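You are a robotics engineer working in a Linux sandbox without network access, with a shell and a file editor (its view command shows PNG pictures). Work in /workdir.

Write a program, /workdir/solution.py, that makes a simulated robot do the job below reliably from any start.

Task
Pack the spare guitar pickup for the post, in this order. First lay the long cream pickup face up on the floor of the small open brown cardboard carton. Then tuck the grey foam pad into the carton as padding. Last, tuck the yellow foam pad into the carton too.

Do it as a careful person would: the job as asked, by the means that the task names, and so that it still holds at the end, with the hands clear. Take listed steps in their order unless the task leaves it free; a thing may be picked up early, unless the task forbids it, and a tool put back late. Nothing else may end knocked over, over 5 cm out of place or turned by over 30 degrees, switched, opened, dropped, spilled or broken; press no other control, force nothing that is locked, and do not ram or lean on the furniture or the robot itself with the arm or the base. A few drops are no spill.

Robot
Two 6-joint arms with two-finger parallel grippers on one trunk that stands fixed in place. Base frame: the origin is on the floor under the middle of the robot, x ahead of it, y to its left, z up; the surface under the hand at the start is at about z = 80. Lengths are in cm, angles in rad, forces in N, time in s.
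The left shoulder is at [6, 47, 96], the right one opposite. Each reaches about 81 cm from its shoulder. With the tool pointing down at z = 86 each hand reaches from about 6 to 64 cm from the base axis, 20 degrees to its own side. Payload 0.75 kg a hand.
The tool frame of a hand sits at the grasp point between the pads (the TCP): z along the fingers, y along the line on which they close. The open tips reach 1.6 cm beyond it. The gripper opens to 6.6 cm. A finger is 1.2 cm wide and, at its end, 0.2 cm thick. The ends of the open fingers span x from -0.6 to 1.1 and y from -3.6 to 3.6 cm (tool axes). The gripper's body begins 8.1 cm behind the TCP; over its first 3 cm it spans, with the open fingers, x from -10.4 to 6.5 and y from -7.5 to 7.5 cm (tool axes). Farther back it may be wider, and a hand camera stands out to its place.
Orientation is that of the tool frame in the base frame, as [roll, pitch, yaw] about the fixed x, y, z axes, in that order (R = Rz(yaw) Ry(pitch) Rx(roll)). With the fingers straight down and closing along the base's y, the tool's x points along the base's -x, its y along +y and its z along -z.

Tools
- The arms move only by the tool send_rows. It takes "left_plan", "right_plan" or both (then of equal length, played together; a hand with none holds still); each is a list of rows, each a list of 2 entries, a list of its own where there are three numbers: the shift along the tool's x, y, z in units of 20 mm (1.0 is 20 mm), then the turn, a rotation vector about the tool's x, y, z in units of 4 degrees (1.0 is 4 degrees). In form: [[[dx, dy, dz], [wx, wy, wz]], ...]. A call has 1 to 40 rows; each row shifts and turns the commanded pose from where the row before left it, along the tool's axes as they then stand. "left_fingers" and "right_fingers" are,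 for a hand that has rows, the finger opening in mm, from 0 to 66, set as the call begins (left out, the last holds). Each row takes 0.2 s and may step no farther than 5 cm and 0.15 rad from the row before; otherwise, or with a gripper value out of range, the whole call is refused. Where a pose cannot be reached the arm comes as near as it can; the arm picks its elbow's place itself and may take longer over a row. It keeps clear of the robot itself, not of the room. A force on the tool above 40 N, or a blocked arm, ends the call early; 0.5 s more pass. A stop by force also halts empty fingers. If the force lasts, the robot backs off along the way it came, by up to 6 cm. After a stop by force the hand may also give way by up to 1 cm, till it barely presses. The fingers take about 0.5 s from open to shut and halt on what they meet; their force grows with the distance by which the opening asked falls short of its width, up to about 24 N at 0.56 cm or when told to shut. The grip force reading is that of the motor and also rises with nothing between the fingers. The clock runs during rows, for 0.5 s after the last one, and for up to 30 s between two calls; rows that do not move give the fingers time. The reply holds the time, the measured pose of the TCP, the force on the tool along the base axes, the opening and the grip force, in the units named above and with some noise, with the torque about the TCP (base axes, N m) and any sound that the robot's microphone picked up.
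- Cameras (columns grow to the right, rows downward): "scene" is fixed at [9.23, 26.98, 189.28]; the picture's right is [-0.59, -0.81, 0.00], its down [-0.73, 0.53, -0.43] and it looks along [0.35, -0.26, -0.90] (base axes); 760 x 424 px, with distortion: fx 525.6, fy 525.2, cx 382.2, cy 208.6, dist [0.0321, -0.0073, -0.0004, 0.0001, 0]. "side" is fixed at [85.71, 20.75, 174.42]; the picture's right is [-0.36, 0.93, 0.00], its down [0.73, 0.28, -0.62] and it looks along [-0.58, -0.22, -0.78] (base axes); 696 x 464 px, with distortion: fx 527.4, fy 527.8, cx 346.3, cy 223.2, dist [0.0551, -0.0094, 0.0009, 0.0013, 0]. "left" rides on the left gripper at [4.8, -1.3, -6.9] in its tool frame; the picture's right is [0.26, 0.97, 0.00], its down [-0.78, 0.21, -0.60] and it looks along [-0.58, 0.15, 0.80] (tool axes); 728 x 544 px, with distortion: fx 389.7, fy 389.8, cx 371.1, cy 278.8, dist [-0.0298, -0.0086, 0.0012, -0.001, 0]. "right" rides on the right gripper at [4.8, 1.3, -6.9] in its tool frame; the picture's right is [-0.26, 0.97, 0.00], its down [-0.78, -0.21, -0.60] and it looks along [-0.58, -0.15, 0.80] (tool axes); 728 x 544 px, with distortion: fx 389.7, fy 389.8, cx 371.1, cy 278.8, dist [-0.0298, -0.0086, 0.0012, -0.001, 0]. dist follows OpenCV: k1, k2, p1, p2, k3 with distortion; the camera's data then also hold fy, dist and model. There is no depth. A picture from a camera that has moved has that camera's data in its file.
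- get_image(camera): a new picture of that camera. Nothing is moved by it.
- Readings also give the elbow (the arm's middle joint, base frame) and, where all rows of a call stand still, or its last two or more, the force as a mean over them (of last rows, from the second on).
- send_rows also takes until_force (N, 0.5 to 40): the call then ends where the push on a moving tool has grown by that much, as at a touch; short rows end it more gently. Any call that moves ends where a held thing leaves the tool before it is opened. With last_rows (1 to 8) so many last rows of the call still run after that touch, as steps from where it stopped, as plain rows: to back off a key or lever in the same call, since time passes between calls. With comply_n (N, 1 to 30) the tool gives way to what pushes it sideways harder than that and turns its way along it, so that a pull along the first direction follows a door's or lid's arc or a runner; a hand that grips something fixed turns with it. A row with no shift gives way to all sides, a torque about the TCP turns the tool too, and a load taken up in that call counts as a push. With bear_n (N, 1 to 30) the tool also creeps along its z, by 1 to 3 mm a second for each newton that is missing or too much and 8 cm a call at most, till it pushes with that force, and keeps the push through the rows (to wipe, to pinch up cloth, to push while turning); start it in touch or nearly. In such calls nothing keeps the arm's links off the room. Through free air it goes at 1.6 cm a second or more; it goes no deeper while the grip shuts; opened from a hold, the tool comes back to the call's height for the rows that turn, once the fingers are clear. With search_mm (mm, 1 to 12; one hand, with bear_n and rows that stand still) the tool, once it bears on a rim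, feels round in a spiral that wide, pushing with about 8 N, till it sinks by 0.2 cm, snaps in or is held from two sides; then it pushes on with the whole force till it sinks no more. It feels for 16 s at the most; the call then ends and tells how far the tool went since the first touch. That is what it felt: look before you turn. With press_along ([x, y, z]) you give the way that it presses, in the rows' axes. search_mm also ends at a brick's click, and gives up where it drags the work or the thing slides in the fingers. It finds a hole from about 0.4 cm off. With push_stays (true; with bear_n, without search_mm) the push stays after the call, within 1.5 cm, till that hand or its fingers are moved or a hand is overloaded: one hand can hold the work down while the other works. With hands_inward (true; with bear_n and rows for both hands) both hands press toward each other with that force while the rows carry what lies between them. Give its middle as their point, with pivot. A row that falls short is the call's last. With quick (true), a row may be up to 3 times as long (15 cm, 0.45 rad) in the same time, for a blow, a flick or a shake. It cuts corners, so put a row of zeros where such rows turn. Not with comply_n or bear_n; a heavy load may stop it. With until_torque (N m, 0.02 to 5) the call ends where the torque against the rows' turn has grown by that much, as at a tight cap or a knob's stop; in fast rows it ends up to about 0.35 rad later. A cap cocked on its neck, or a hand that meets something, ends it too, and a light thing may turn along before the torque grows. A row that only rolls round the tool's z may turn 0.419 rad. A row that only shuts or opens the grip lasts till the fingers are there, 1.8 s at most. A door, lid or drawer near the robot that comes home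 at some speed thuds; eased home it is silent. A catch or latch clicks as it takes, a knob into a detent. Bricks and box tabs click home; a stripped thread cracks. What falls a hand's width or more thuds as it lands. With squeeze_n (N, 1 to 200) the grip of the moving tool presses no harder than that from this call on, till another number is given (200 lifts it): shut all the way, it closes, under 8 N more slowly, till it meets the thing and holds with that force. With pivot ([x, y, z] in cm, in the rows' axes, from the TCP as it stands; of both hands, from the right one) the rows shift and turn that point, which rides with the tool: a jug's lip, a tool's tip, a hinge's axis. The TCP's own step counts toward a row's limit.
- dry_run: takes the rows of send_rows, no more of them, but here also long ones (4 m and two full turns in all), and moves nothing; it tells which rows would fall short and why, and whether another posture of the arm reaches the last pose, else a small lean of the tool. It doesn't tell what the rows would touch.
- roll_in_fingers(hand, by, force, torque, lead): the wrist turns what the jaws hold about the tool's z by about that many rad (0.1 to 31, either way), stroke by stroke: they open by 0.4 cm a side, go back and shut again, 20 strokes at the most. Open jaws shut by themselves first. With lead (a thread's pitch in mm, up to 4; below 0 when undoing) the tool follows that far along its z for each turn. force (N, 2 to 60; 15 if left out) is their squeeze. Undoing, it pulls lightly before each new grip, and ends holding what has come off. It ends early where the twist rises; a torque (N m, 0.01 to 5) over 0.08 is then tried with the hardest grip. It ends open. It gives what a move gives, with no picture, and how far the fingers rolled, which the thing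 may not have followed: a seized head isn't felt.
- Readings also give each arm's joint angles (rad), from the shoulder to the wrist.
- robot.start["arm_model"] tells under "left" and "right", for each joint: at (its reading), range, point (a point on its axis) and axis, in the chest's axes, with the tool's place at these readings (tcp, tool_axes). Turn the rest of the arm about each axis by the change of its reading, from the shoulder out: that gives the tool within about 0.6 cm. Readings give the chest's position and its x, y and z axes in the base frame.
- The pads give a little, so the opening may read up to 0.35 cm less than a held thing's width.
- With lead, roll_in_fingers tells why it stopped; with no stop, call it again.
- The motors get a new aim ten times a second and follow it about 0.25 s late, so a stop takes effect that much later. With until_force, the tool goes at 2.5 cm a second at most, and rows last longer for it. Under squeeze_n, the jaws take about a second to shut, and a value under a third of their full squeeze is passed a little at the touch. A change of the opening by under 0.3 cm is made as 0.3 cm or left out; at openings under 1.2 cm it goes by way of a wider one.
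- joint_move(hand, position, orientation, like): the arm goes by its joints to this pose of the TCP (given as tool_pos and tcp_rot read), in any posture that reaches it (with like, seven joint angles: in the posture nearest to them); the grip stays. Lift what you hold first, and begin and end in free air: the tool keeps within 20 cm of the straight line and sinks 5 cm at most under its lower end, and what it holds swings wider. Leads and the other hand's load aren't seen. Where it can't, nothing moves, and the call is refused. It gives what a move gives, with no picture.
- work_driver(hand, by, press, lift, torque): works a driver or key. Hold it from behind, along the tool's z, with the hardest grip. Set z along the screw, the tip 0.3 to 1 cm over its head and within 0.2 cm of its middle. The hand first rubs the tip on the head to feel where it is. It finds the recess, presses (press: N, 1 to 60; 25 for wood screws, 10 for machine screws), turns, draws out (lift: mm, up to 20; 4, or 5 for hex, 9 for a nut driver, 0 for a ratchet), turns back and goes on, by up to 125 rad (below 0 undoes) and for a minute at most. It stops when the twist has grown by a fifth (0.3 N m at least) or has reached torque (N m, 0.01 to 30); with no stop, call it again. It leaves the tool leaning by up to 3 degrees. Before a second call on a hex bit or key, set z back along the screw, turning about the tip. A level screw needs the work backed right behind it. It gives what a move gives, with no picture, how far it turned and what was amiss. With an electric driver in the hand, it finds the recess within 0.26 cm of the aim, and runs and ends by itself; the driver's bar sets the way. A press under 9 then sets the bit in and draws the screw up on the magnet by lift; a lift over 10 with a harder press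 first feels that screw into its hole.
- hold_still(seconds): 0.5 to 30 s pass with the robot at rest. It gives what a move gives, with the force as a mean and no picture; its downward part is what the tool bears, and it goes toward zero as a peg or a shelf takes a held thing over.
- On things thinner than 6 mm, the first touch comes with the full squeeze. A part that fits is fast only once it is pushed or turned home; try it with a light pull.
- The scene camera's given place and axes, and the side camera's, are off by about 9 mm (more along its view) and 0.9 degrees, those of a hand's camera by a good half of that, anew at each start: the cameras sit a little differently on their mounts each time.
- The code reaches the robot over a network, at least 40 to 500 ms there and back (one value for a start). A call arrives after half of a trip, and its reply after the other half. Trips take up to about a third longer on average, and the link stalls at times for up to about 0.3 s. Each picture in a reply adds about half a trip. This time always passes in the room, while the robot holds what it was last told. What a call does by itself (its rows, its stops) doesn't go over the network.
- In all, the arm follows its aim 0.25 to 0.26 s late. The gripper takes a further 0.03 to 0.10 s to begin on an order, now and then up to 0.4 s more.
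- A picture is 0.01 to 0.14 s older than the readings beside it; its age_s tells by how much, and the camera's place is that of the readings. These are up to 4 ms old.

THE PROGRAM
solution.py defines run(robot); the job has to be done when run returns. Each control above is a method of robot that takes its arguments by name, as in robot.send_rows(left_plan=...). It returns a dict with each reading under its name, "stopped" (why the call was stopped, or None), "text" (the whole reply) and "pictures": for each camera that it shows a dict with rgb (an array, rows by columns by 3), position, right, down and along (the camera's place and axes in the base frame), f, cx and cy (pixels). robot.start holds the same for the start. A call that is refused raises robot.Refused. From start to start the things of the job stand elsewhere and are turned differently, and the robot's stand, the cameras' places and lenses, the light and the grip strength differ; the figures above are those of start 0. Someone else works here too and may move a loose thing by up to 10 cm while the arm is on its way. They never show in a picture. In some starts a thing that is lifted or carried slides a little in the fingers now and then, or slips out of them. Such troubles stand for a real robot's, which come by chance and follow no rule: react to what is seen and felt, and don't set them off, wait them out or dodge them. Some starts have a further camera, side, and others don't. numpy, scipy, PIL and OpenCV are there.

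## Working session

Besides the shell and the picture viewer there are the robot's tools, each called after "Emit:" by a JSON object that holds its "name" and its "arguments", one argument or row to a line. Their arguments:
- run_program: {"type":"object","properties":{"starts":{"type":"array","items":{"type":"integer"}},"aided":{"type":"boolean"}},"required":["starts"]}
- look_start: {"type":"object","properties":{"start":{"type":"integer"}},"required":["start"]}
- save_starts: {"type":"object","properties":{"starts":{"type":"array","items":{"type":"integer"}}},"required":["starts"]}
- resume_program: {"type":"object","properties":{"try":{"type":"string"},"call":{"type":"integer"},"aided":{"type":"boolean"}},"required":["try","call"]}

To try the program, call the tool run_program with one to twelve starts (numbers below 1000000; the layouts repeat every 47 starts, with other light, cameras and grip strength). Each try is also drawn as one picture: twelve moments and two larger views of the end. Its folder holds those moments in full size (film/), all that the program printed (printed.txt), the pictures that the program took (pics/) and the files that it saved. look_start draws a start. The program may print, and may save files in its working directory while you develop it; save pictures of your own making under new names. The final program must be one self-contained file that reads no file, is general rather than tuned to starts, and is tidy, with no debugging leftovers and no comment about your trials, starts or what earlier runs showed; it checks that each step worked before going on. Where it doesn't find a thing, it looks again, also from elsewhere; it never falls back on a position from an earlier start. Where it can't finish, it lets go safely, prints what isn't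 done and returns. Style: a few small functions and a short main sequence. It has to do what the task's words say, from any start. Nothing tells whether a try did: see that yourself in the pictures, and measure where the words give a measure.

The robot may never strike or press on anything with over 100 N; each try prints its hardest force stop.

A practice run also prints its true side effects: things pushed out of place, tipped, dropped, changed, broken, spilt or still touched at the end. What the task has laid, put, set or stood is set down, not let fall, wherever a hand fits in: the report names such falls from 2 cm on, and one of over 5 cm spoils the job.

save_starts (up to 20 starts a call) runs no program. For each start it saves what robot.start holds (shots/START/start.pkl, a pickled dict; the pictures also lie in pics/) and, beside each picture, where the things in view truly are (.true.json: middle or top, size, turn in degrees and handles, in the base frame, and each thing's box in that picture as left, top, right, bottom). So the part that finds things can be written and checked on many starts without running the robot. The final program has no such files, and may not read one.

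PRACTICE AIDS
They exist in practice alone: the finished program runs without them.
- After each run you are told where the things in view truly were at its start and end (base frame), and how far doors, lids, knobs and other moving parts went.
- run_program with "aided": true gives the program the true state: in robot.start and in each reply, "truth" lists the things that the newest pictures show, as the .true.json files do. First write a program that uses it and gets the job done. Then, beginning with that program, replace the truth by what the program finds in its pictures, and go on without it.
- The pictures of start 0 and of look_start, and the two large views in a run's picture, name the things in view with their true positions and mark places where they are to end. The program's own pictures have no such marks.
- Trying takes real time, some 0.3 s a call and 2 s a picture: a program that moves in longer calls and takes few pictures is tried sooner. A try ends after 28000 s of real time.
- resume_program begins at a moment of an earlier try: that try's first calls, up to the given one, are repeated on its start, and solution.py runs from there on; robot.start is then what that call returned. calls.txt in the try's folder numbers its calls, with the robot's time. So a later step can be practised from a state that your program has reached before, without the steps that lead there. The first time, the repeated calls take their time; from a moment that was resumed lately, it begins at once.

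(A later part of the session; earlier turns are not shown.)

```bash
cd /workdir/dev; cat job.py
```

```text
# ---------------------------------------------------------------- the job

FLOOR, RIM, INSIDE = 0.4, 3.6, 6.6  # the carton's floor and rim over the bench, and its inner width
MOUTH = CARTON._replace(length=10.4, width=6.4, radius=0.6)  # what is seen within this outline lies in the carton
FLARE = 0.39  # the angle at which a finger's back widens from its tip

# tips: their height over the thing's foot; open, shut: openings round it and on it; roll: lean toward the pickup's side;
# entry, slot: where it passes the rim and where it ends, along the carton and across toward the pickup's side;
# release: where, across and up, upright fingers have room to let go of a pad.
Way = namedtuple("Way", "tips open shut roll entry slot release", defaults=[0.0, None, None, None])
WAYS = {PICKUP: Way(0.5, 3.4, 1.5, 0.0, (-0.5, 0.2), (-1.1, 2.25)),
        GREY: Way(1.7, 5.5, 3.0, 0.0, (-1.7, -0.5), (-2.3, -0.9), (-0.3, 2.6)),
        YELLOW: Way(1.8, 6.6, 3.6, 0.25, (3.0, -0.5), (3.2, -1.0), (-0.55, 3.15)),
        ON_SIDE: Way(0.7, 3.2, 1.2),
        FACE_DOWN: Way(0.3, 3.4, 1.5)}
ORDER = (PICKUP, GREY, YELLOW)
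TUCKS = ((2.7, -0.5), (2.3, -0.3), (2.0, -0.4), (2.9, -0.5), (2.4, 0.1))  # where the yellow pad is pressed, in turn


class Job:
    """The two arms, where things were last seen, and the steps of the packing."""

    def __init__(self, robot):
        self.robot = robot
        self.arms = [Arm(robot, side) for side in ("left", "right")]
        self.packer, self.side = self.arms[0], 1  # the arm that fills the carton; the pickup's side of it, along its y
        self.margin = 0.1  # how much better another way of filling it must be; this grows with each change of arms
        self.where, self.last = {}, {}  # where each thing is taken to be, and where it was last seen from near
        self.form = {shape: shape for shape in (CARTON, *ORDER)}  # which way up each thing lies
        self.resting = {}  # where things were seen to lie, in the carton's frame
        self.mistaken = []  # (thing, place) where a near look did not find it
        self.handled, self.fallen, self.packed = set(), set(), set()

    # ------------------------------------------------------------ looking

    def overview(self):
        """Pictures of the fixed cameras with both arms out of the way."""
        for arm in self.arms:
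            arm.park()
        cameras = [name for name in ("scene", "side") if name in self.robot.start["pictures"]]
        return [View(self.robot.get_image(camera=name)["pictures"][name]) for name in cameras]

    def lookout(self, place):
        """A picture of the bench around a place, from high above."""
        arm = self.arms[int(place[1] < 0)]
        arm.go(flat([*place, BENCH], arm.bearing(pose([*place, 0]))), [-7, 0, 20], (0, 0))
        view = arm.look()
        arm.park()
        return view

    def lookouts(self, shapes):
        """Pictures of the bench, set by set, from ever new places."""
        yield self.overview() + [self.lookout(self.last[shape][:2, 3]) for shape in shapes if shape in self.last]
        for y in (20, 40, 4):
            yield [self.lookout((40, y)), self.lookout((40, -y))]

    def forms(self, shape):
        """The ways in which a thing may lie."""
        return (PICKUP, ON_SIDE, FACE_DOWN) if shape is PICKUP and shape in self.handled else (shape,)

    def credit(self, shape, T):
        """What speaks for a place (the thing was near it) and against it (it was far off, ruled out or taken)."""
        near = min(1, (20 - apart(T, self.last[shape])) / 8) if shape in self.last else 0
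        ruled_out = sum(other is shape and apart(T, place) < 4 for other, place in self.mistaken)
        taken = any(apart(T, place) < 4 for other, place in self.where.items() if other is not shape)
        return 0.3 * (near - ruled_out - taken)

    def search(self, shapes):
        """Finds roughly where things lie."""
        for views in self.lookouts(shapes):
            found = [(score, shape, T) for shape in shapes for form in self.forms(shape)[::2] for view in views
                     for score, T in candidates(view, form) if score > 0.3]
            while found:
                score, shape, T = max(found, key=lambda one: one[0] + self.credit(*one[1:]))
                if score + self.credit(shape, T) > 0.5:
                    self.where[shape] = aligned(T, self.last.get(shape, T))
                found = [one for one in found if one[1] is not shape]
            shapes = [shape for shape in shapes if shape not in self.where]
            if not shapes:
                return
        raise Trouble(f"the {shapes[0].name} is nowhere to be seen")

    def approach(self, arm, shape, tips, lean, slack, **options):
        """Takes the fingertips to a point by a thing, again and again until a look finds the thing unmoved."""
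        wide = tips[2] > 8
        for _ in range(5):
            frame = self.where[shape]
            if tips[2] < 6 and arm.miss(frame, tips) > 5:
                arm.rise(7)
            arm.go(frame, tips, lean, **options)
            view = self.look(arm)
            for pad in self.where.keys() & {GREY, YELLOW} if shape is PICKUP and shape in self.handled else ():
                cover(view, pad, self.where[pad], 1.0)
            steady = not wide or shape is CARTON and (arm.held or GREY in self.handled and arm.levelled)
            tipped = self.form[shape] is not shape
            bounds = dict(need=0.55 if tipped or shape is CARTON else 0.65, tint=0 if steady else 0.3,
                          lean=0.015 if steady and not tipped else 0.06)
            fit = recognise(view, self.forms(shape) if wide else [self.form[shape]], frame, **bounds)
            if fit is None:
                if wide and not arm.held:
                    self.mistaken.append((shape, self.where.pop(shape)))
                raise Trouble(f"the {shape.name} is not where it was")
            clear = shape is CARTON and not steady and fit.seen > 0.7 and min(fit.ends, fit.sides) > 0.85
            T = self.where[shape] = aligned(arm.level(view, fit.pose) if clear else fit.pose, frame)
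            self.form[shape] = fit.shape
            if apart(frame, T) < slack and abs(yaw_of(inv(frame) @ T)) < 0.2:
                self.last[shape] = T
                return view
        raise Trouble(f"the {shape.name} does not lie still")

    def look(self, arm):
        """A picture from a hand, with what it holds checked and blanked out."""
        view, shape = arm.look(), arm.held
        if shape:
            if not arm.gripping:
                raise Trouble(f"the {shape.name} is not in the fingers")
            note_hold(arm, view)
            fit = fit_shape(view, shape, arm.at @ arm.in_hand, (30, 20, 12, 7, 4), lean=0.15, lift=1.0, shift=1.0)
            if self.form[shape] is PICKUP and min(fit.ends, fit.sides) > 0.8:
                arm.in_hand[:3, 3] = (inv(arm.at) @ fit.pose)[:3, 3] * [1, 0, 1]
            cover(view, shape, arm.at @ arm.in_hand, 1.4 if shape is PICKUP else 0.4)
        return view

    # ------------------------------------------------------------ planning

    def use(self, arm):
        """Gets the other arm out of the way."""
        for other in self.arms:
            if other is not arm:
                other.park()

    def slot(self, place, height):
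        """A point in the carton's frame, from a place along it and across toward the pickup's side."""
        return np.array([place[0], self.side * place[1], height])

    def plan(self):
        """Chooses the packing arm and, while the carton is empty, which way round it is filled."""
        options = []
        for arm in self.arms:
            for yaw in (0,) if self.packed else (0, np.pi):
                frame = self.where[CARTON] @ flat([0, 0, 0], yaw)
                cost = np.mean([arm.lean(frame, [u, 0, 7])[0] for u in (-2, 3)])
                cost += 0.02 * sum(min(arm.best_grip(self.where[s], 0)[0], 10) for s in ORDER if s in self.where)
                options.append((cost if arm is self.packer and not yaw else cost + self.margin * (cost + 1), arm, frame))
        _, arm, self.where[CARTON] = min(options, key=lambda option: option[0])
        self.margin += 0.5 * (arm is not self.packer and CARTON in self.last)
        self.packer = arm
        if not self.packed:
            self.side = 1 if carry(inv(self.where[CARTON]), self.packer.chain.shoulder)[1] > 0 else -1

    def lean_for(self, shape, pitch=0.0, roll=0.0):
        """The lean with which the packing hand reaches a thing's place in the carton."""
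        return self.packer.lean(self.where[CARTON], self.slot(WAYS[shape].entry, 7), (pitch, self.side * roll))[1]

    def survey(self, shape):
        """Looks into the carton with the packing arm's empty hand."""
        if CARTON not in self.where:
            self.search([CARTON])
        for _ in range(3):
            self.plan()
            arm, frame = self.packer, self.where[CARTON]
            self.use(arm)
            lean = self.lean_for(shape)
            view = self.approach(arm, CARTON, vantage(lean), lean, 1.2, opening=WIDE)
            self.plan()
            if self.packer is arm and abs(yaw_of(inv(frame) @ self.where[CARTON])) < 1.5:
                return view
        raise Trouble("no arm gets a good look at the carton")

    def room(self):
        """For every place on the map, how much bare bench there is around it."""
        bare = np.zeros(MAP.shape[:2])
        for view in self.overview():
            _, T = candidates(view, CARTON)[0]
            if apart(T, self.where[CARTON]) < 5:
                view.place[:2, 3] += self.where[CARTON][:2, 3] - T[:2, 3]
            plain = cv2.medianBlur(from_above(view, likeness(view, PLAIN), 0), 5) > 0.5
            bare += np.where(plain, 1, -2) * (from_above(view, np.ones(view.hidden.shape), 0) > 0.5)
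        return cv2.distanceTransform((bare > 0).astype(np.uint8), cv2.DIST_L2, 5) * CELL

    def spot(self, arm, lean, pitch, room):
        """A place, bare also under a leaning hand, where one arm sets a thing down and the packing arm takes it easily."""
        options = []
        for place, free in zip(MAP[::6, ::6].reshape(-1, 2), room[::6, ::6].ravel()):
            if free > 3.5 and 25 < place[0] < 50 and apart(flat([*place, 0], 0), pose(arm.chain.shoulder)) < 64:
                for turned in (-0.6, 0, 0.6, np.pi - 0.6, np.pi, np.pi + 0.6):
                    T = flat([*place, BENCH], self.packer.bearing(pose([*place, 0])) + turned)
                    cost = 4 * arm.lean(T, UP * 7, lean)[0] + self.packer.best_grip(T, pitch)[0]
                    under = sample(room.T, (carry(T, [[0, 19 * lean[1], 0]])[:, :2] - MAP[0, 0]) / CELL)[0]
                    options.append((cost + 0.6 * max(7 - min(free, under + 1), 0) ** 2 + 0.01 * apart(T, arm.at), T))
        if not options:
            raise Trouble("there is no bare place on the bench")
        return min(options, key=lambda option: option[0])[1]

    # ------------------------------------------------------------ handling

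    def wall(self, T):
        """Where, along a thing's y, the carton's nearest wall stands beside it, and whether the thing is in the carton."""
        walls = carry(inv(T) @ self.where[CARTON], outline(CARTON)[0])
        inside = (abs(carry(inv(self.where[CARTON]), T[:3, 3])[:2]) < [CARTON.length / 2, CARTON.width / 2]).all()
        return min(walls[abs(walls[:, 0]) < 1.5, 1], key=abs, default=NEVER), inside

    def drag(self, arm, lean, way):
        """Slides the pickup sideways with the shut fingertips on its top."""
        top = self.form[PICKUP].height
        for y, height in ((0, top + 1.5), (0, top + 0.5), (0, top - 0.45), (way, top - 0.45)):
            arm.go(self.where[PICKUP], [0, y, height], lean, opening=0, touching=height < top)
        arm.rise(7)
        arm.fingers(WIDE)
        self.where[PICKUP] = self.where[PICKUP] @ pose([0, 0.7 * way, 0])

    def line_up(self, arm, shape, pitch):
        """Brings the open fingers to just over a thing, with room beside it; returns the last view and the lean."""
        for drags_left in (2, 1, 0):
            way = WAYS[self.form[shape]]
            _, lean, self.where[shape] = arm.best_grip(self.where[shape], pitch)
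            high, low = (UP * way.tips + backward(lean) * (height - way.tips) for height in (7, 4.3))
            self.approach(arm, shape, high, lean, 0.9)
            view = self.approach(arm, shape, low, lean, 0.6, opening=way.open)
            wall, inside = self.wall(self.where[shape])
            lacking = (1.7 if inside else way.open / 2 + 1.3) - abs(wall)
            on_rim = self.form[shape] is shape and self.where[shape][2, 3] > BENCH + RIM - 1
            if lacking < 0 or on_rim or shape is not PICKUP or not drags_left:
                return view, lean
            self.drag(arm, lean, -np.sign(wall) * (lacking + 1.0))

    def lift(self, arm, shape, foot, lean):
        """Shuts the fingers on a thing whose foot is at a point of the tool frame, and lifts it clear."""
        arm.held, arm.in_hand = shape, pose(foot * [1, 0, 1], hand(np.eye(4), [0, 0, 0], (lean[0], 0))[:3, :3].T)
        arm.taken = self.where[shape], lean
        self.handled.add(shape)
        arm.fingers(WAYS[self.form[shape]].shut)
        note_hold(arm, arm.look())
        arm.rise(WAYS[shape].tips + 5.5)
        self.look(arm)

    def pick_up(self, arm, shape, pitch):
        """Takes a thing that lies upright; returns the pitch of the grip."""
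        tips, lean = UP * WAYS[shape].tips, self.line_up(arm, shape, pitch)[1]
        arm.go(self.where[shape], tips, lean, within=0.45)
        fit = recognise(arm.look(), [shape], self.where[shape], need=0.4, tint=0, radius=0, lean=0.015)
        if fit is None or arm.miss(fit.pose, tips) > 0.85:
            raise Trouble(f"the {shape.name} is not between the fingers")
        self.lift(arm, shape, (inv(arm.at) @ fit.pose)[:3, 3], lean)
        return lean[0]

    def carrying(self, arm, point, lean):
        """Where the fingertips are when the held thing's foot is at a point."""
        return point + hand(np.eye(4), [0, 0, 0], lean)[:3, :3] @ (TIP - arm.in_hand[:3, 3])

    def set_down(self, arm, T, lean):
        """Sets the held thing on the bench and draws the fingers off it, toward the side to which they lean."""
        shape = arm.held
        for height in (5.5, 1.2, -0.1):
            arm.go(T, self.carrying(arm, UP * height, lean), lean, touching=height < 1)
        arm.held, self.where[shape] = None, T
        arm.fingers(WAYS[shape].open)
        note_pic(arm)
        if abs(lean[1]) > 0.5:
            arm.go(T, [0, 2.2 * np.sign(lean[1]), 2.0], lean, touching=True)
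        arm.rise(8)

    def pinch(self, arm, lean):
        """Takes the pickup with the hand leaning as asked or, in the carton, away from the nearer wall."""
        frame, form = self.where[PICKUP], self.form[PICKUP]
        way = WAYS[form]
        wall, inside = self.wall(frame)
        frame[2, 3], opening, aside = BENCH, way.open, 0.0
        if inside:
            frame[2, 3], opening = BENCH + FLOOR / 2, 2.8
            aside = -np.sign(wall) * np.clip(0.12 * (CARTON.width / 2 - abs(wall)), 0, 0.25)
            lean = (lean[0], 1.2 * aside)
        lean = arm.lean(frame, UP * 7, lean)[1]
        for height in (3.9, 3.1, 2.1):
            arm.go(frame, [0, aside, height], lean, opening=opening)
        if carry(inv(frame) @ arm.at, TIP)[2] > 2.7:
            raise Trouble("a finger is blocked on its way down to the pickup")
        for height in (way.tips, way.tips - 0.5):
            arm.go(frame, [0, aside, height], lean, touching=True)
            arm.fingers(way.shut)
            if arm.gripping and arm.opening > form.width - 0.1:
                break
            arm.fingers(opening)
        self.lift(arm, PICKUP, TIP + 0.8 * UP, lean)
        return lean[0]

    def roll_over(self, arm, pitch, room):
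        """Gives the tipped pickup a quarter turn toward its base: takes it leaning one way, sets it down leaning the other."""
        view, lean = self.line_up(arm, PICKUP, 0)
        frame, form = self.where[PICKUP], self.form[PICKUP]
        easier = min((1, -1), key=lambda side: arm.lean(frame, UP * 7, (lean[0], -0.44 * side))[0])
        side = base_side(view, frame) if form is ON_SIDE else easier
        lean = (self.pinch(arm, (lean[0], -0.44 * side)), 0.7 * side)
        self.set_down(arm, self.spot(arm, lean, pitch, room), lean)
        self.form[PICKUP] = PICKUP

    def fetch(self, shape):
        """Gets a thing into the packing hand, by way of another place on the bench if it lies badly for that hand."""
        pitch, limit = self.lean_for(shape)[0], 2.0
        for _ in range(9):
            if shape not in self.where:
                self.search([shape])
            costs = {arm: arm.best_grip(self.where[shape], pitch if arm is self.packer else 0)[0] for arm in self.arms}
            direct = costs[self.packer] < limit and self.form[shape] is shape
            arm = self.packer if direct else min(costs, key=costs.get)
            room = None if direct else self.room()
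            self.use(arm)
            _, lean, self.where[shape] = arm.best_grip(self.where[shape], pitch if direct else 0)
            self.approach(arm, shape, vantage(lean), lean, 2.0, opening=WIDE)
            if direct:
                if self.form[shape] is shape and arm.best_grip(self.where[shape], pitch)[0] < limit + 2:
                    return self.pick_up(arm, shape, pitch)
            elif self.form[shape] is not shape:
                self.roll_over(arm, pitch, room)
            else:
                lean, limit = (self.pick_up(arm, shape, 0), 0), 30.0
                self.set_down(arm, self.spot(arm, lean, pitch, room), lean)
        raise Trouble(f"the {shape.name} cannot be brought within reach")

    def over(self, arm, place, height, lean, slack):
        """Holds a thing at a height over the carton's rim; returns the view, or None if the carton is not under it."""
        frame = self.where[CARTON]
        arm.go(frame, self.carrying(arm, self.slot(place, RIM + height), lean), lean, within=height - 0.3)
        view = self.look(arm)
        fit = fit_shape(view, CARTON, frame, (28, 20, 12, 7, 4), lean=0.02, lift=0.3, shift=0.4)
        note_fit("hover", CARTON, fit)
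        if fit.sides < 0.6 or apart(fit.pose, frame) > slack:
            return None
        self.where[CARTON] = aligned(fit.pose, frame)
        return view

    def sight_on(self, view, shape):
        """Corrects the carton's place along its length by the end of a thing in it; False if that end does not show."""
        frame, resting = self.where[CARTON], self.resting[shape]
        fit = fit_shape(view, shape, frame @ resting, (40, 28, 20, 12, 7, 4), lean=0.02, lift=0.15, shift=0.8)
        note_fit("sight", shape, fit._replace(pose=inv(frame @ resting) @ fit.pose))
        if min(fit.ends, fit.sides) < 0.7:
            return False
        self.where[CARTON] = frame @ pose([(inv(frame) @ fit.pose - resting)[0, 3], 0, 0])
        return True

    def hover(self, arm, place, lean):
        """Brings the held thing to just over a place in the carton; False if the carton is not under it."""
        # The yellow pad is first held off its place, for the camera to see past it to the grey pad's end.
        for beyond in np.array([0.85, 2.0, -0.3]) - 3.3 * lean[0] if arm.held is YELLOW else [0]:
            view = self.over(arm, (place[0] + beyond, place[1]), 2.2, lean, 1.3)
            if view is None or arm.held is YELLOW and self.sight_on(view, GREY):
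                break
        return bool(view and self.over(arm, place, 0.9, lean, 0.6))

    def put_in(self, shape, pitch):
        """Lowers the held thing into the carton and lets go of it."""
        arm, (roll, entry, slot, release) = self.packer, WAYS[shape][-4:]
        lean = self.lean_for(shape, pitch, roll)
        if shape is PICKUP:
            entry = (entry[0], entry[1] - 3.2 * np.tan(self.side * lean[1]))
            slot = (slot[0], entry[1] + 0.3)
        if not self.hover(arm, entry, lean):
            self.approach(arm, CARTON, vantage(lean, 9 * np.sign(arm.mount[1, 3]), 12), lean, 1.2)
            if not self.hover(arm, entry, lean):
                raise Trouble("the carton has shifted")
        frame = self.where[CARTON]
        arm.go(frame, self.carrying(arm, self.slot(entry, RIM - 0.9), lean), lean)
        arm.go(frame, self.carrying(arm, self.slot(slot, 2.25), lean), lean, touching=shape is not PICKUP)
        tips = self.carrying(arm, self.slot(slot, FLOOR + 0.05), lean)
        if release:
            tips[2] = release[1] + 1.5 * abs(lean[1])
        arm.go(frame, tips, lean, touching=True)
        note_pic(arm)
        if release:
            tips[1] = self.side * release[0] - lean[1]
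        self.let_go(arm, frame, tips, lean)
        del self.where[shape]
        self.packed.add(shape)
        self.fallen.discard(shape)

    def let_go(self, arm, frame, tips, lean):
        """Opens the fingers and eases them before they rise: pressing on both walls, they would take the carton along."""
        width, arm.held = arm.held.width, None
        for _ in range(4):
            arm.go(frame, tips, lean, opening=width + 0.95, touching=True)
            note_pic(arm)
            free = arm.opening > width + 0.6
            arm.fingers(arm.opening - 0.35)
            tips = tips + backward(lean) * (6 - tips[2] if free else 0.6)
            arm.go(frame, tips, lean, touching=True)
            note_pic(arm)
            if free:
                return
        raise Trouble("the fingers are caught in the carton")

    # ------------------------------------------------------------ in the carton

    def lying(self, view, shape):
        """A thing's fit in the carton's frame, or None if it is not in there as it should be."""
        frame = self.where[CARTON]
        guess = frame @ pose(self.slot(WAYS[shape].slot, FLOOR))
        if shape is PICKUP:
            view = view.through(carry(frame, outline(MOUTH)[0] + UP * RIM))
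        bounds = dict(radius=3, lean=0.2, shift=0.7) if shape is YELLOW else dict(radius=8, lean=0.1)
        fit = recognise(view, [form._replace(solid=False) for form in self.forms(shape)], guess, need=0.4, lift=0.8, **bounds)
        note_lying(shape, fit, fit and inv(frame) @ fit.pose)
        if fit is None or fit.shape.name != shape.name:
            return None
        T = inv(frame) @ fit.pose
        fallen = shape is PICKUP and (tilt_of(T) > 0.35 or abs(T[2, 3] - FLOOR) > 1.3)
        return None if fallen or abs(T[0, 3]) > 4.5 or abs(T[1, 3]) > 2.8 else fit._replace(pose=T)

    def settled(self, view, shape, fit, slack):
        """Whether the pickup lies by its wall, or a pad level and under the rim."""
        if fit is None:
            return False
        if shape is PICKUP:
            return self.side * fit.pose[1, 3] > WAYS[shape].slot[1] - 0.3
        top = carry(fit.pose, outline(shape)[0] + UP * shape.height)[:, 2].max()
        level = abs(fit.pose[2, 1]) < 0.12 and (shape is GREY or even(view, shape, self.where[CARTON] @ fit.pose))
        return top < RIM + slack and level and fit.ends > 0.75

    def lay_again(self, T):
        """Takes up the pickup that fell into the carton or lies by the wrong wall, and lays it down properly."""
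        self.where[PICKUP], self.form[PICKUP] = self.where[CARTON] @ aligned(T, np.eye(4)), PICKUP
        lean = self.line_up(self.packer, PICKUP, self.lean_for(PICKUP)[0])[1]
        self.put_in(PICKUP, self.pinch(self.packer, lean))

    def spread(self, T):
        """Slides the pickup against its wall by opening the fingers between it and the wall opposite."""
        arm, frame, lean = self.packer, self.where[CARTON], self.lean_for(PICKUP)
        roll = self.side * lean[1]
        height, drop = 1.0 + abs(np.sin(roll)), 1.5 * np.sin(roll)
        behind = 0.2 + (RIM - height - drop) * max(np.tan(FLARE - roll), 0) / np.cos(lean[0])
        ahead = 0.2 + (FLOOR + PICKUP.height - height + drop) * np.tan(FLARE + roll) / np.cos(lean[0])
        low, high = behind - INSIDE / 2, WAYS[PICKUP].slot[1] - PICKUP.width / 2 - ahead
        along, middle = T[0, 3] + 0.7 + np.tan(lean[0]), (low + high) / 2
        beside = min(self.side * T[1, 3] - PICKUP.width / 2 - ahead - 0.4, middle)
        arm.go(frame, self.slot((along, max(beside, 0.9 - INSIDE / 2)), 4.5), lean, opening=0)
        arm.go(frame, self.slot((along, max(beside, 0.5 - INSIDE / 2)), height), lean, within=0.6)
        arm.go(frame, self.slot((along, middle), height), lean, touching=True)
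        arm.fingers((high - low) / np.cos(roll) + 0.15)
        note_pic(arm)
        arm.fingers(1.4)
        arm.rise(7)

    def press(self, shape, fit, count):
        """Tucks a pad down with both fingertips level, by the end of the pickup and toward its higher side."""
        place = self.slot(TUCKS[count] if shape is YELLOW else WAYS[shape].slot, 0)
        if fit and (count or shape is GREY):
            place[1] = np.clip(place[1] + 3 * fit.pose[2, 1], -1.2, 1.2)
        arm, frame = self.packer, self.where[CARTON] @ pose(place)
        if arm.lean(frame, UP * 6.5)[1][1]:
            frame = flat(frame[:3, 3], arm.bearing(frame))
        lean = arm.lean(frame, UP * 6.5)[1]
        for height in (6.5, 4.5, 1.5):
            arm.go(frame, UP * height, lean, opening=2.4, touching=height < 2)
        note_pic(arm)
        arm.rise(7)

    # ------------------------------------------------------------ the steps

    def recover(self):
        """Sets down what a hand still holds, notes where a lost thing fell and lifts the hands."""
        for arm in self.arms:
            if arm.held and arm.gripping:
                arm.rise(8)
                self.set_down(arm, *arm.taken)
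            elif arm.held:
                self.where[arm.held] = self.last[arm.held] = flat([*arm.at[:2, 3], BENCH], yaw_of(arm.at @ arm.in_hand))
                self.fallen.add(arm.held)
                arm.held = None
            if not arm.parked:
                arm.rise(8)

    def attempt(self, step, tries):
        """Repeats a step until it reports that it is done, tidying up after each trouble."""
        troubled = False
        for _ in range(tries):
            try:
                if troubled:
                    self.recover()
                troubled = False
                if step():
                    return True
            except Trouble as trouble:
                print("Trying again:", trouble)
                troubled = True
        return False

    def advance(self, shape, looks):
        """Looks into the carton and does what a thing still needs; True once it is seen to lie in its place."""
        view, count = self.survey(shape), len(looks)
        fit = self.lying(view, shape) if shape in self.handled else None
        askew = shape is not PICKUP and shape in self.packed and (count < 2 or any(looks[-2:]))
        if fit is None and not askew:
            self.put_in(shape, self.fetch(shape))
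            looks.clear()
            return False
        self.packed.add(shape)
        self.resting[shape] = fit and fit.pose
        looks.append(fit)
        dropped, slack = shape is PICKUP and shape in self.fallen and count < 3, 0.3 * np.clip(count, 1, 3)
        if shape is YELLOW and self.settled(view, shape, fit, slack):
            shape, fit = GREY, self.lying(view, GREY)  # tucking one pad in can raise the other
        if not dropped and self.settled(view, shape, fit, slack):
            return True
        if looks[-1] and count >= len(TUCKS):
            print(f"The {shape.name} will not settle any further in the carton.")
            return True
        if dropped or shape is PICKUP and self.side * fit.pose[1, 3] < -1.2:
            self.lay_again(fit.pose)
        elif shape is PICKUP:
            self.spread(fit.pose)
        else:
            self.press(shape, fit, count % len(TUCKS))
        return False

    def pack(self, shape):
        looks = []
        return self.attempt(lambda: self.advance(shape, looks), 14)

    def withdraw(self):
        """Leaves both hands empty and clear of the bench."""
        self.recover()
        for arm in self.arms:
            arm.park()
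        return True


def run(robot):
    job = Job(robot)
    job.attempt(lambda: job.search([CARTON, *ORDER]), 1)
    for number, shape in enumerate(ORDER):
        if not job.pack(shape):
            print("Not done, still to go into the carton:", ", ".join(left.name for left in ORDER[number:]))
            break
    job.attempt(job.withdraw, 3)
```

```bash
cp /workdir/dev/old/v16/solution.py /workdir/solution.py; cd /workdir; python3 -c "import solution"; cd dev; cat arm.py; cat pics.py
```

```text
TIP = np.array([0.34, 0.0, 1.6])  # the point between the fingertips, in tool axes
WIDE = 6.6  # the full opening
NEVER = 1000.0  # the cost of a pose out of reach
TRUNK = 20.0  # how far a wrist keeps from the robot's middle
STRAIGHT = 0.55  # the elbow's angle under which an arm counts as straight
FOLDED = [0.0, -0.5, 0.0, 2.2, 0.0, 1.5, 0.0]  # the joint readings of an arm that is drawn in


def hand(frame, tips, lean):
    """Tool pose with the fingertips at a point of a frame, leaning toward the camera's side and the frame's y."""
    return frame @ pose(tips, turn([-lean[1], 0, 0]) @ turn([0, -lean[0], 0]) @ DOWN) @ pose(-TIP)


def backward(lean):
    """The way back along the fingers, per unit of height."""
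    axis = hand(np.eye(4), [0, 0, 0], lean)[:3, 2]
    return axis / axis[2]


def vantage(lean, aside=0.0, distance=9.0):
    """Where the fingertips stand, from a thing on the bench, for the hand's camera to see all of it."""
    tips = 2 * UP + hand(np.eye(4), [0, 0, 0], lean)[:3, :3] @ [2.5, aside, -distance]
    return tips + backward(lean) * max(8.5 - tips[2], 0)


# The leans, as (pitch, roll), that a hand may take, and where each puts the wrist as seen from the fingertips.
LEANS = np.radians([(pitch, roll) for pitch in range(0, 41, 2) for roll in range(-40, 41, 2)])
WRISTS = np.array([carry(hand(np.eye(4), [0, 0, 0], lean), [0, 0, -20]) for lean in LEANS])


class Arm:
    """One arm, steered by its readings and by what its camera shows."""

    def __init__(self, robot, side):
        self.robot, self.side = robot, side
        self.chain = Chain(robot.start, side)
        self.droop = np.zeros(3)  # how far the hand truly leans from its reading
        self.reach = 58.2  # the farthest that the wrist goes from the shoulder
        self.lag = np.array([[-3, -20, -5, -3, -3, -3], [3, 3, 5, 3, 3, 3]]) / 1000  # per joint, turning down and up
        self.held = self.in_hand = self.taken = None  # the thing held, its pose in the tool frame and where it came from
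        self.parked = self.calibrated = self.levelled = False
        self.read(robot.start)
        self.command = self.reading
        self.mount = inv(self.reading) @ View(robot.start["pictures"][side]).place

    def read(self, reply):
        axes = Rotation.from_euler("xyz", reply[self.side + "_tcp_rot"]).as_matrix()
        self.reading = pose(reply[self.side + "_tool_pos"], axes)
        self.joints = self.chain.inverse(self.reading, np.array(reply[self.side + "_joint angles"])[JOINTS])
        self.opening = reply[self.side + "_opening"]
        self.gripping = self.opening > 1 and reply[self.side + "_gripper_force"] > 0.55

    def bearing(self, T):
        """The direction of a place from the shoulder."""
        d = T[:3, 3] - self.chain.shoulder
        return np.arctan2(d[1], d[0])

    def bend(self, T):
        """The turn from the orientation read to the true one, which swings round with the waist."""
        return turn(turn(UP * self.bearing(T)) @ self.droop)

    @property
    def at(self):
        """The tool's pose, corrected for droop."""
        return pose(self.reading[:3, 3], self.bend(self.reading) @ self.reading[:3, :3])

    @property
    def height(self):
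        """How high the fingertips are over the bench."""
        return carry(self.at, TIP)[2] - BENCH

    def miss(self, frame, tips):
        """How far the fingertips are from a point of a frame."""
        return length(carry(self.at, TIP) - carry(frame, tips))

    def lean(self, frame, tips, wanted=(0, 0)):
        """The lean nearest to a wanted one with which the fingertips reach a point, and what it costs."""
        out, wrists = carry(frame, tips) - self.chain.shoulder, WRISTS @ frame[:3, :3].T @ self.bend(frame)
        far = np.linalg.norm(out + wrists, axis=1) > self.reach
        cramped = np.linalg.norm((carry(frame, tips) + wrists)[:, :2], axis=1) < TRUNK
        # A hand in line with the forearm cannot be steered; near the bench, the forearm slants by about this much.
        slant = 0.57 + (length(out[:2]) - 20) ** 2 / 4500
        in_line = wrists @ turn(np.cross(out, UP) * slant / length(out[:2])) @ UP > np.cos(0.27) * length(wrists[0])
        twist = abs(wrapped(yaw_of(frame) - self.bearing(frame)))
        barred = far | cramped | in_line | (twist > 2.7)
        costs = (((LEANS - wanted) / [0.2, 0.12]) ** 2).sum(1) + 0.1 * twist ** 2 + NEVER * barred
        return costs.min(), LEANS[costs.argmin()]

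    def best_grip(self, T, pitch):
        """Cost, lean and frame for taking a thing from the better of its two ends."""
        frames = [T, T @ flat([0, 0, 0], np.pi)]
        options = [(*self.lean(frame, UP * 7, (pitch, 0)), frame) for frame in frames]
        return min(options, key=lambda option: option[0])

    def split(self, T):
        """An orientation as a lean and a yaw, the yaw within the wrist's range about the arm's bearing."""
        axis = np.cross(-UP, T[:3, 2])
        lean = axis * np.arccos(np.clip(-T[2, 2], -1, 1)) / max(length(axis), 1e-9)
        return np.r_[lean, wrapped(yaw_of(turn(-lean) @ T[:3, :3] @ DOWN) - self.bearing(T)) + self.bearing(T)]

    def between(self, A, B, share):
        x = self.split(A) * (1 - share) + self.split(B) * share
        return pose(A[:3, 3] * (1 - share) + B[:3, 3] * share, turn(x[:3]) @ turn(UP * x[3]) @ DOWN)

    def gap(self, A, B):
        """How far two poses differ, in place and in turn."""
        return np.array([length(A[:3, 3] - B[:3, 3]), length(self.split(A) - self.split(B))])

    def reached(self, path, text):
        """Where the commanded pose stands after a path; a row that falls short is its last."""
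        short = re.search(r"row (\d+):.*short by ([\d.]+) cm and ([\d.]+) rad", text)
        if not short:
            return path[-1]
        before, after = path[int(short[1]) - 1:][:2]
        shares = np.minimum(np.array([short[2], short[3]], float) / (self.gap(before, after) + 1e-6), 1)
        return pose(self.between(after, before, shares[0])[:3, 3], self.between(after, before, shares[1])[:3, :3])

    def order(self, control, path, **arguments):
        """Calls a control that takes the commanded pose along a path, and checks that the hand has followed."""
        self.parked = False
        try:
            reply = control(**arguments)
        except self.robot.Refused as refusal:
            raise Trouble(f"the {self.side} arm's move was refused: {refusal}") from refusal
        self.read(reply)
        self.command = self.reading if reply["stopped"] else self.reached(path, reply["text"])
        if reply["stopped"] or (self.gap(self.command, path[-1]) > [1.5, 0.15]).any():
            # In a stretched arm the joints' friction alone can pass for a collision.
            self.reach -= 1.0 * (STRAIGHT < self.joints[2] < 0.9)
            raise Trouble(f"the {self.side} arm stopped: {reply['stopped'] or 'it cannot go any further'}")
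        if self.gap(self.reading, self.command)[0] > 6:
            raise Trouble(f"the {self.side} hand is held back")

    def send(self, command, speed, opening=None, rest=1):
        """Runs the commanded pose along a line."""
        count = int(max(self.gap(self.command, command) / [0.2 * speed, 0.11])) + 1
        path = [self.between(self.command, command, (k + 1) / count) for k in range(count)] + [command] * rest
        fingers = {} if opening is None else {self.side + "_fingers": float(np.clip(10 * opening, 0, 66))}
        for first in range(0, len(path), 40):
            part = [self.command] + path[first:first + 40]
            steps = [inv(a) @ b for a, b in zip(part, part[1:])]
            rows = [[(s[:3, 3] / 2).tolist(), (np.degrees(turn_of(s)) / 4).tolist()] for s in steps]
            self.order(self.robot.send_rows, part, **{self.side + "_plan": rows}, **fingers)

    def fold(self, goal):
        """Goes to a pose by the joints, since a nearly straight arm cannot follow a line."""
        where = dict(position=goal[:3, 3].tolist(), orientation=Rotation.from_matrix(goal[:3, :3]).as_euler("xyz").tolist())
        self.order(self.robot.joint_move, [self.command, goal], hand=self.side, like=FOLDED, **where)

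    def move(self, goal, opening=None, touching=False):
        """Goes to a pose, leading each joint by the lag that friction gave it in that direction before."""
        goal = pose(goal[:3, 3], self.bend(goal).T @ goal[:3, :3])
        near = (self.gap(goal, self.reading) < [9, 0.4]).all()
        before = self.joints
        for share in () if near else (0.3, 0.6, 0.9):
            before = self.chain.inverse(self.between(self.reading, goal, share), before)
        target = self.chain.inverse(goal, before)
        way, moving = (target > before).astype(int), abs(target - before) > 0.001
        strain = self.chain.inverse(self.command, self.joints) - self.joints
        aim = target + np.where(moving, self.lag[way, range(6)], strain)
        q0 = self.joints
        self.send(self.chain.forward(aim)[0], 3 if touching else 6 if near else 15, opening)
        MOVES.append((self.side, q0, before, target, aim, self.joints, near, touching, self.held is not None, self.reading[:3, 3], self.chain.forward(self.joints)[1]))
        if near and not touching:
            self.lag[way[moving], np.flatnonzero(moving)] = (aim - self.joints)[moving].clip(-0.06, 0.06)

    def go(self, frame, tips, lean, within=np.inf, **options):
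        """Brings the fingertips to a point of a frame, leaning further where the reach asks for it."""
        cost, lean = self.lean(frame, tips, lean)
        if cost >= NEVER:
            raise Trouble(f"the {self.side} arm cannot reach far enough")
        lag = self.lag.copy()
        self.move(hand(frame, tips, lean), **options)
        for _ in range(2):
            if self.miss(frame, tips) > within:
                self.move(hand(frame, tips + 1.5 * backward(lean), lean))
                self.move(hand(frame, tips, lean), **options)
        if self.miss(frame, tips) > within + 0.7:
            self.lag = lag
            raise Trouble(f"the {self.side} hand is blocked")

    def rise(self, height):
        """Lifts the fingertips straight up to a height over the bench."""
        for _ in range(3):
            self.move(pose(UP * max(height - self.height, 0)) @ self.at)
            if self.height > height - 0.7:
                return

    def fingers(self, opening):
        self.send(self.command, 1.0, opening, rest=2)

    def park(self):
        """Takes the open hand up and to its own side, out of the fixed cameras' way."""
        if not self.parked:
            sign = np.sign(self.chain.shoulder[1])
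            if self.height < 7:
                self.rise(8)
            place = flat(self.chain.shoulder * [1, 1, 0] + [18, 3 * sign, BENCH], -0.45 * sign)
            if self.joints[2] < STRAIGHT:
                self.fold(hand(place, [0, 0, 20], (0, 0)))
            self.go(place, [0, 0, 20], (0, 0), opening=WIDE)
            self.parked = True

    def look(self):
        """A picture from the hand with the fingers blanked out; open fingers first calibrate the camera's mount."""
        picture = self.robot.get_image(camera=self.side)["pictures"][self.side]
        if not self.calibrated and self.opening > WIDE - 0.2:
            mount, found = fit_mount(View(picture, self.mount), self.opening)
            if found > 0.7:
                self.mount, self.calibrated = mount, True
        view = View(picture, self.at @ self.mount)
        for sign in (1, -1):
            view.hide(carry(self.at, finger(FINGER_BODY, self.opening, sign)), 4)
        return view

    def level(self, view, T):
        """Corrects the hand's lean, and the view, by a thing that lies flat; returns that thing's pose as then seen."""
        in_hand = inv(self.at) @ T
        self.droop = self.droop + 0.8 * turn(-UP * self.bearing(self.reading)) @ np.cross(T[:3, 2], UP)
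        view.place, self.levelled = self.at @ self.mount, True
        return self.at @ in_hand
import sys,glob,os,pickle,cv2,numpy as np
def picmap(run):
    calls=[l.split() for l in open(f'/workdir/runs/{run}/calls.txt')]
    ns=[int(c[0]) for c in calls if len(c)>3 and c[3].startswith('get_image')]
    fs=sorted(f for f in glob.glob(f'/workdir/runs/{run}/pics/*.png') if not os.path.basename(f).startswith('000'))
    if os.path.exists(f'/workdir/runs/{run}/log.pkl') and not os.path.exists(f'/workdir/runs/{run}/pics/001_scene.png') and int(os.path.basename(fs[0])[:3])>9:
        return dict(zip([l['n'] for l in pickle.load(open(f'/workdir/runs/{run}/log.pkl','rb'))],[f for f in fs if 'right' in f or 'left' in f]))
    return dict(zip(ns,fs))
if __name__=='__main__':
    cols,sc=int(sys.argv[1]),float(sys.argv[2]); ims=[]
    for a in sys.argv[3:]:
        if '_' in a: run=a; m=picmap(run); continue
        im=cv2.resize(cv2.imread(m[int(a)]),(int(728*sc),int(544*sc)),interpolation=cv2.INTER_AREA); cv2.putText(im,run[4:]+' '+a,(4,16),0,.5,(0,255,0),1); ims.append(im)
    while len(ims)%cols: ims.append(ims[0]*0)
    cv2.imwrite('/tmp/m1.png',np.vstack([np.hstack(ims[i:i+cols]) for i in range(0,len(ims),cols)]))
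```

```bash
cd /workdir/runs/054_start5; ls; cat printed.txt | head -40; awk -F'[# ]' '$2>=225 && $2<=275' log.txt | cut -c1-230
```

```text
calls.txt
film
film.png
log.pkl
log.txt
moves.pkl
pics
printed.txt
solution.py
#15 Trying again: the pickup is not where it was
#20 Trying again: the pickup is not where it was
#51 RIM [37.8, -2.3, 82.8] 24
#51 Trying again: fake
#66 Trying again: the pickup is not where it was
#117 ROLL side 96 -> 0 [35.1, -34.2, 80.7]
#130 Trying again: the right arm stopped: stopped in row 7 (right hand): the held thing left the tool; the commanded pose is now the measured one
#163 ROLL face 180 -> 96 [38.6, -60.4, 81.0]
#182 Trying again: the right arm stopped: stopped in row 7 (right hand): the held thing left the tool; the commanded pose is now the measured one
#213 ROLL side 96 -> 0 [38.8, -47.0, 80.7]
#233 DROP [39.3, -39.8, 81.0] 97
#233 Trying again: fake
#251 Trying again: the pickup is not where it was
#267 Trying again: the right arm stopped: stopped in row 3 (right hand): the force on the tool passed its limit at 44 N (the readings are from after the stop); the commanded pose is now the measured one
#284 Trying again: the right arm stopped: stopped in row 3 (right hand): the force on the tool passed its limit at 50 N (the readings are from after the stop); the commanded pose is now the measured one
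#301 Trying again: the right arm stopped: stopped in row 4 (right hand): the force on the tool passed its limit at 47 N (the readings are from after the stop); the commanded pose is now the measured one
#320 Trying again: a finger is blocked on its way down to the pickup
#335 Trying again: the right arm stopped: stopped in row 3 (right hand): the force on the tool passed its limit at 41 N (the readings are from after the stop); the commanded pose is now the measured one
#346 Trying again: the right arm cannot reach far enough
#346 Not done, still to go into the carton: pickup, grey pad, yellow pad
end t485 right TRUTH carton [39.9 -2. ] 63 z81.8
#225 t284    hold pickup [-0.02 -0.    0.08] [-0. -1. -0.] e1.00 s1.00 col0.42 in_hand [0.34 0.   2.06] true [0.22 0.1  1.43] 0
#226 t286    r to [ 38.68 -47.2   86.  ] err [0.29 0.1  0.23] rot 0.5 tilt 0 F [ -0.  -1. -11.] o 1.73 12.2
#227 t286    hold pickup [-0.02 -0.03  0.1 ] [-2. -1. -0.] e0.91 s1.00 col0.38 in_hand [0.34 0.   2.06] true [ 0.21 -0.1   1.33] 1
#227 t286 == spot right   
#227 t286    spot [ 40. -47.] 0.01886868652042898
#228 t290    r to [ 40. -47.  91.] err [-0.11  0.08  0.07] rot 0.5 tilt 0 F [ 2. -1. -9.] o 1.73 11.9
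#229 t292    r to [ 40.  -47.   87.5] err [0.17 0.06 0.06] rot 0.6 tilt 50 F [-8.  5.  2.] o 1.73 11.7
#232 t297    r to [ 40. -47.  91.] err [0.02 0.09 0.06] rot 0.5 tilt 0 F [ 2. -2. -9.] o 1.54 0.1
#233 t297 >> Trying again: fake
#233 t297 == recover
#234 t298    r to [ 40.02 -46.91  91.06] err [ 0.03 -0.01  0.04] rot 0.2 tilt 0 F [ 2. -0. -7.] o 1.54 0.1
#234 t298 == survey pickup
#235 t302    r to [38.57 -4.32 91.03] err [ 0.17 -0.13 -0.89] rot 0.9 tilt 0 F [-15. -20.  -4.] o 6.6 0.0
#236 t302    fit rec carton [39.67 -2.03 80.05] yaw 65 tilt 0.1 e1.00 s1.00 seen1.00 col0.95
#236 t302    fit rec pickup None
#236 t302    lying pickup None droop [-2.95  0.99  0.  ] TRUTH carton [39.9 -2. ] 63 z81.8
#236 t302 == fetch pickup
#237 t307    r to [ 37.85 -46.83  91.  ] err [-0.21  0.32  0.04] rot 0.2 tilt 0 F [15.  0.  0.] o 6.6 0.1
#238 t307    fit rec pickup on its face [ 52.36 -46.77  80.44] yaw 1 tilt 1.9 e0.77 s0.67 seen1.00 col0.40
#239 t310    r to [ 49.86 -46.82  91.44] err [ 0.06 -0.17 -0.15] rot 1.0 tilt 0 F [-17.   1.  -3.] o 6.6 0.2
#240 t310    fit rec pickup on its face [ 53.78 -45.72  80.52] yaw 1 tilt 1.7 e0.77 s0.66 seen1.00 col0.89
#241 t314    r to [ 23.99 -50.01 100.  ] err [0.09 0.27 0.18] rot 0.9 tilt 0 F [10.  1.  4.] o 6.6 0.2
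#244 t318    r to [ 51.28 -45.76  91.52] err [ 0.04  0.14 -0.09] rot 0.6 tilt 0 F [-17.  -1.  -3.] o 6.6 0.0
#245 t318    fit rec pickup on its face [ 54.02 -46.76  81.22] yaw 2 tilt 2.8 e0.82 s0.73 seen1.00 col0.44
#245 t318 == roll_over right  
#246 t321    r to [ 54.02 -46.76  88.22] err [ 0.13  0.26 -0.17] rot 0.1 tilt 0 F [-17.   1.  -0.] o 6.6 0.1
#247 t321    fit rec pickup on its face [ 54.43 -45.69  81.13] yaw 1 tilt 3.8 e0.92 s0.68 seen0.92 col0.71
#248 t322    r to [ 54.43 -45.69  88.13] err [ 0.03 -0.04 -0.04] rot 0.4 tilt 0 F [-18.  -1.  -2.] o 6.6 0.1
#249 t322    fit rec pickup on its face [ 54.93 -45.68  80.52] yaw 2 tilt 5.1 e0.73 s0.70 seen1.00 col0.71
#250 t324    r to [ 54.93 -45.68  84.82] err [-0.   -0.01  0.34] rot 0.4 tilt 0 F [ 2. -1.  5.] o 3.4 0.1
#251 t324    fit rec pickup on its face None
#251 t324 >> Trying again: the pickup is not where it was
#251 t324 == recover
#252 t327    r to [ 54.93 -45.69  88.  ] err [-0.17  0.05 -1.  ] rot 0.9 tilt 0 F [ 7.  1. -6.] o 3.4 0.0
#253 t328    r to [ 54.76 -45.63  88.  ] err [-0.01  0.01 -0.05] rot 0.2 tilt 1 F [ 0. -2. -8.] o 3.4 0.1
#253 t328 == survey pickup
#254 t331    r to [38.59 -4.3  91.05] err [-0.06 -0.34 -0.95] rot 1.3 tilt 0 F [-15. -20.  -4.] o 6.6 0.1
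#255 t331    fit rec carton [39.66 -2.05 80.05] yaw 65 tilt 0.1 e1.00 s1.00 seen1.00 col0.94
#255 t331    fit rec pickup None
#255 t331    lying pickup None droop [-2.86  0.98  0.  ] TRUTH carton [39.9 -2. ] 63 z81.8
#255 t331 == fetch pickup
#256 t337    r to [ 23.99 -50.01 100.  ] err [0.18 0.08 0.55] rot 2.1 tilt 0 F [ 7.  0. -2.] o 6.6 0.1
#259 t341    r to [ 52.43 -45.77  91.52] err [ 0.03  0.19 -0.13] rot 0.2 tilt 0 F [-17.  -1.  -4.] o 6.6 0.0
#260 t341    fit rec pickup on its face [ 54.78 -46.8   81.07] yaw 2 tilt 3.5 e0.64 s0.64 seen1.00 col0.43
#260 t341 == roll_over right  
#261 t344    r to [ 54.78 -46.8   88.07] err [-0.04  0.07 -0.26] rot 0.3 tilt 0 F [-17.   2.   0.] o 6.6 0.0
#262 t344    fit rec pickup on its face [ 54.87 -46.77  81.81] yaw 1 tilt 4.1 e0.56 s0.77 seen0.95 col0.44
#263 t345    r to [ 54.87 -46.77  86.11] err [ 0.06 -0.15  0.18] rot 0.5 tilt 0 F [ 3. -0.  6.] o 3.4 0.1
#264 t345    fit rec pickup on its face [ 54.34 -46.62  82.49] yaw 1 tilt 6.5 e0.91 s0.73 seen0.87 col0.35
#264 t345 == pinch right 
#265 t348    r to [ 54.34 -46.62  83.9 ] err [ 0.79 -0.5   1.74] rot 2.6 tilt 26 F [-11.   1.  14.] o 3.33 0.2
#266 t349    r to [ 54.34 -46.62  83.1 ] err [ 0.84 -0.53  2.51] rot 2.7 tilt 26 F [-8. -4. 26.] o 3.27 0.1
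#267 t350 TEXT stopped in row 3 (right hand): the force on the tool passed its limit at 44 N (the readings are from after the stop); the commanded pose is now the measured one []
#267 t350    r to [ 54.34 -46.62  82.1 ] err [ 0.94 -0.53  3.6 ] rot 3.1 tilt 26 F [-1. -0.  2.] o 3.31 0.1
#267 t350 >> Trying again: the right arm stopped: stopped in row 3 (right hand): the force on the tool passed its limit at 44 N (the readings are from after the stop); the commanded pose is now the measured one
#267 t350 == recover
#268 t351    r to [ 55.29 -47.15  88.  ] err [0.07 0.08 0.46] rot 0.6 tilt 26 F [-1.  1. -8.] o 3.1 0.1
#268 t351 == survey pickup
#269 t355    r to [38.57 -4.29 91.05] err [-0.8  -0.07 -2.63] rot 3.1 tilt 0 F [-15. -20.  -3.] o 6.6 0.1
#270 t355    fit rec carton [39.63 -2.06 80.04] yaw 64 tilt 0.2 e1.00 s1.00 seen1.00 col0.97
#270 t355    fit rec pickup None
#270 t355    lying pickup None droop [-2.98  0.92  0.  ] TRUTH carton [39.9 -2. ] 63 z81.8
#270 t355 == fetch pickup
#271 t361    r to [ 23.99 -50.01 100.  ] err [0.04 0.08 0.6 ] rot 2.9 tilt 0 F [ 9.  0. -1.] o 6.6 0.0
#274 t364    r to [ 51.84 -46.66  91.  ] err [-0.46  0.3  -1.63] rot 2.1 tilt 0 F [-17.  -1.  -2.] o 6.6 0.0
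#275 t364    fit rec pickup on its face [ 53.89 -46.95  80.12] yaw -0 tilt 5.9 e0.77 s0.71 seen1.00 col0.46
#275 t364 == roll_over right  
```

```bash
cd /workdir/dev; python3 pics.py 3 0.7 054_start5 238 240 247 251 262 264; cat find.py
```

```text
# ---------------------------------------------------------------- finding

PLAIN = ((-0.3, 0.35), (-0.06, 0.06), (-0.08, 0.08))  # the colour of the bare bench
CELL = 0.25  # the grid of the map of the bench
MAP = np.stack(np.meshgrid(np.arange(16, 70, CELL), np.arange(-62, 62, CELL), indexing="ij"), -1)


def likeness(view, colour, faint=False):
    """How well each pixel suits a colour; a channel that is burnt out may stand for any brighter value."""
    burnt = np.moveaxis(view.burnt > 0.33, -1, 0) * (colour[0][0] > -0.3)
    least = r, g, b = np.moveaxis(np.log((view.rgb + 1) / view.bench), -1, 0)
    R, G, B = least + burnt
    like = view.bluish if faint else 1 - 0.25 * burnt.all(0)
    for (low, high), under, over, blur in zip(colour, (G, R - g, B - g), (g, r - G, b - G), (0.2, 0.07, 0.08)):
        like = like * (1 - np.maximum(low - under, over - high) / blur).clip(0, 1)
    return (like * (view.hidden == 0)).astype(np.float32)


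def from_above(view, image, height):
    """An image redrawn on the map, as if all in it lay at one height over the bench."""
    pixels = view.project(np.dstack([MAP, np.full(MAP.shape[:2], BENCH + height)]))
    return cv2.remap(image, pixels.clip(-9, 9000).astype(np.float32), None, cv2.INTER_LINEAR)


def overlay(plan, shape, yaw, inner, outer):
    """At every place of the map, the mean over a band that follows a shape's outline."""
    steps = np.arange(-34, 35) * CELL
    local = abs(np.stack(np.meshgrid(steps, steps, indexing="ij"), -1) @ turn(UP * yaw)[:2, :2])
    local -= np.array([shape.length, shape.width]) / 2 - shape.radius
    out = np.linalg.norm(local.clip(0), axis=-1) + local.max(-1).clip(None, 0) - shape.radius
    band = ((out > inner) & (out < outer)).astype(np.float32)
    return cv2.filter2D(plan, -1, band / band.sum(), borderType=cv2.BORDER_CONSTANT)


def candidates(view, shape, foot=0.0):
    """The likeliest places of a shape in a picture, as (score, pose)."""
    like = likeness(view, shape.colour, shape.faint)
    top = from_above(view, like, foot + shape.height)
    body, rim = (np.minimum(top, from_above(view, like, 0)), -0.7) if shape is CARTON else (top, -9)
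    yaws = np.arange(0, np.pi, np.pi / 24)
    scores = np.array([overlay(top, shape, a, rim, 0) - 1.5 * overlay(body, shape, a, 0.4, 1.5) for a in yaws])
    best, found = scores.max(0) - 0.04 * (abs(MAP[..., 0] - 40) - 15).clip(0), []
    for _ in range(3):
        i, j = np.unravel_index(best.argmax(), best.shape)
        found.append((best[i, j], flat([*MAP[i, j], BENCH + foot], yaws[scores[:, i, j].argmax()])))
        best[np.linalg.norm(MAP - MAP[i, j], axis=-1) < 0.7 * max(shape.length, shape.width)] = -1
    return found


def coloured(view, shape, T):
    """The share of a shape's top that shows its colour."""
    ring = outline(shape, 40)[0]
    rings = [ring * share for share in ((0.96,) if shape is CARTON else (0.5, 0.8))]
    pixels = view.project(carry(T, np.vstack(rings) + UP * shape.height))
    seen = view.shows(pixels)
    return sample(likeness(view, shape.colour, shape.faint), pixels[seen]).sum() / max(seen.sum(), 5)


def even(view, shape, T):
    """Whether a pad's top is lit alike from end to end; it is not where a tipped pad's side was taken for part of it."""
    strips = np.array([[[x, y, shape.height] for y in (-1.5, -0.5, 0.5, 1.5)] for x in (-1.5, 0, 1.5)])
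    light = sample(view.rgb[..., 1], view.project(carry(T, strips))).mean(1)
    return light.min() > 0.9 * light.max()


def cover(view, shape, T, longer):
    """Blanks a thing out of a picture."""
    ring = outline(shape._replace(length=shape.length + longer), 24)[0]
    view.hide(carry(T, np.vstack([ring, ring + UP * shape.height])), 6)


def recognise(view, shapes, guess, need=0.65, tint=0.3, radius=20, lean=0.06, lift=0.6, shift=3.0):
    """The best fit of one of the shapes near a guess or, failing that, elsewhere in the picture; None if there is none."""
    def guesses():
        for shape in shapes:
            yield shape, guess, (12, 7, 4)
            yield shape, guess, (40, 28, 20, 12, 7, 4)
            for score, T in candidates(view, shape, guess[2, 3] - BENCH):
                if score > 0.3 and apart(T, guess) < radius:
                    for yaw in (0, np.pi / 2) if shape.length < 1.52 * shape.width else (0,):
                        yield shape, aligned(T @ flat([0, 0, 0], yaw), guess), (28, 20, 12, 7, 4)

    best = None
    for shape, T, reaches in guesses():
        fit = fit_shape(view, shape, T, reaches, lean, lift, shift)
        likely = fit.seen > 0.3 and tilt_of(fit.pose) < 0.08 + 3.5 * lean and fit.pose[2, 3] > T[2, 3] - 3 * lift
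        if likely and min(fit.ends, fit.sides) > need and coloured(view, shape, fit.pose) >= tint:
            best, need = fit, min(fit.ends, fit.sides)
            if need > 0.85:
                break
    return best


def base_side(view, T):
    """The side, along its y, on which the dark base plate juts from the ends of a pickup that lies on its side."""
    darkest = cv2.erode(view.rgb.max(2), np.ones((7, 7)))
    ears = np.array([[x, 0.7, 1.15] for x in (-4.0, -3.8, 3.9, 4.1)])
    return min((1, -1), key=lambda side: sample(darkest, view.project(carry(T, ears * [1, side, 1]))).mean())
```

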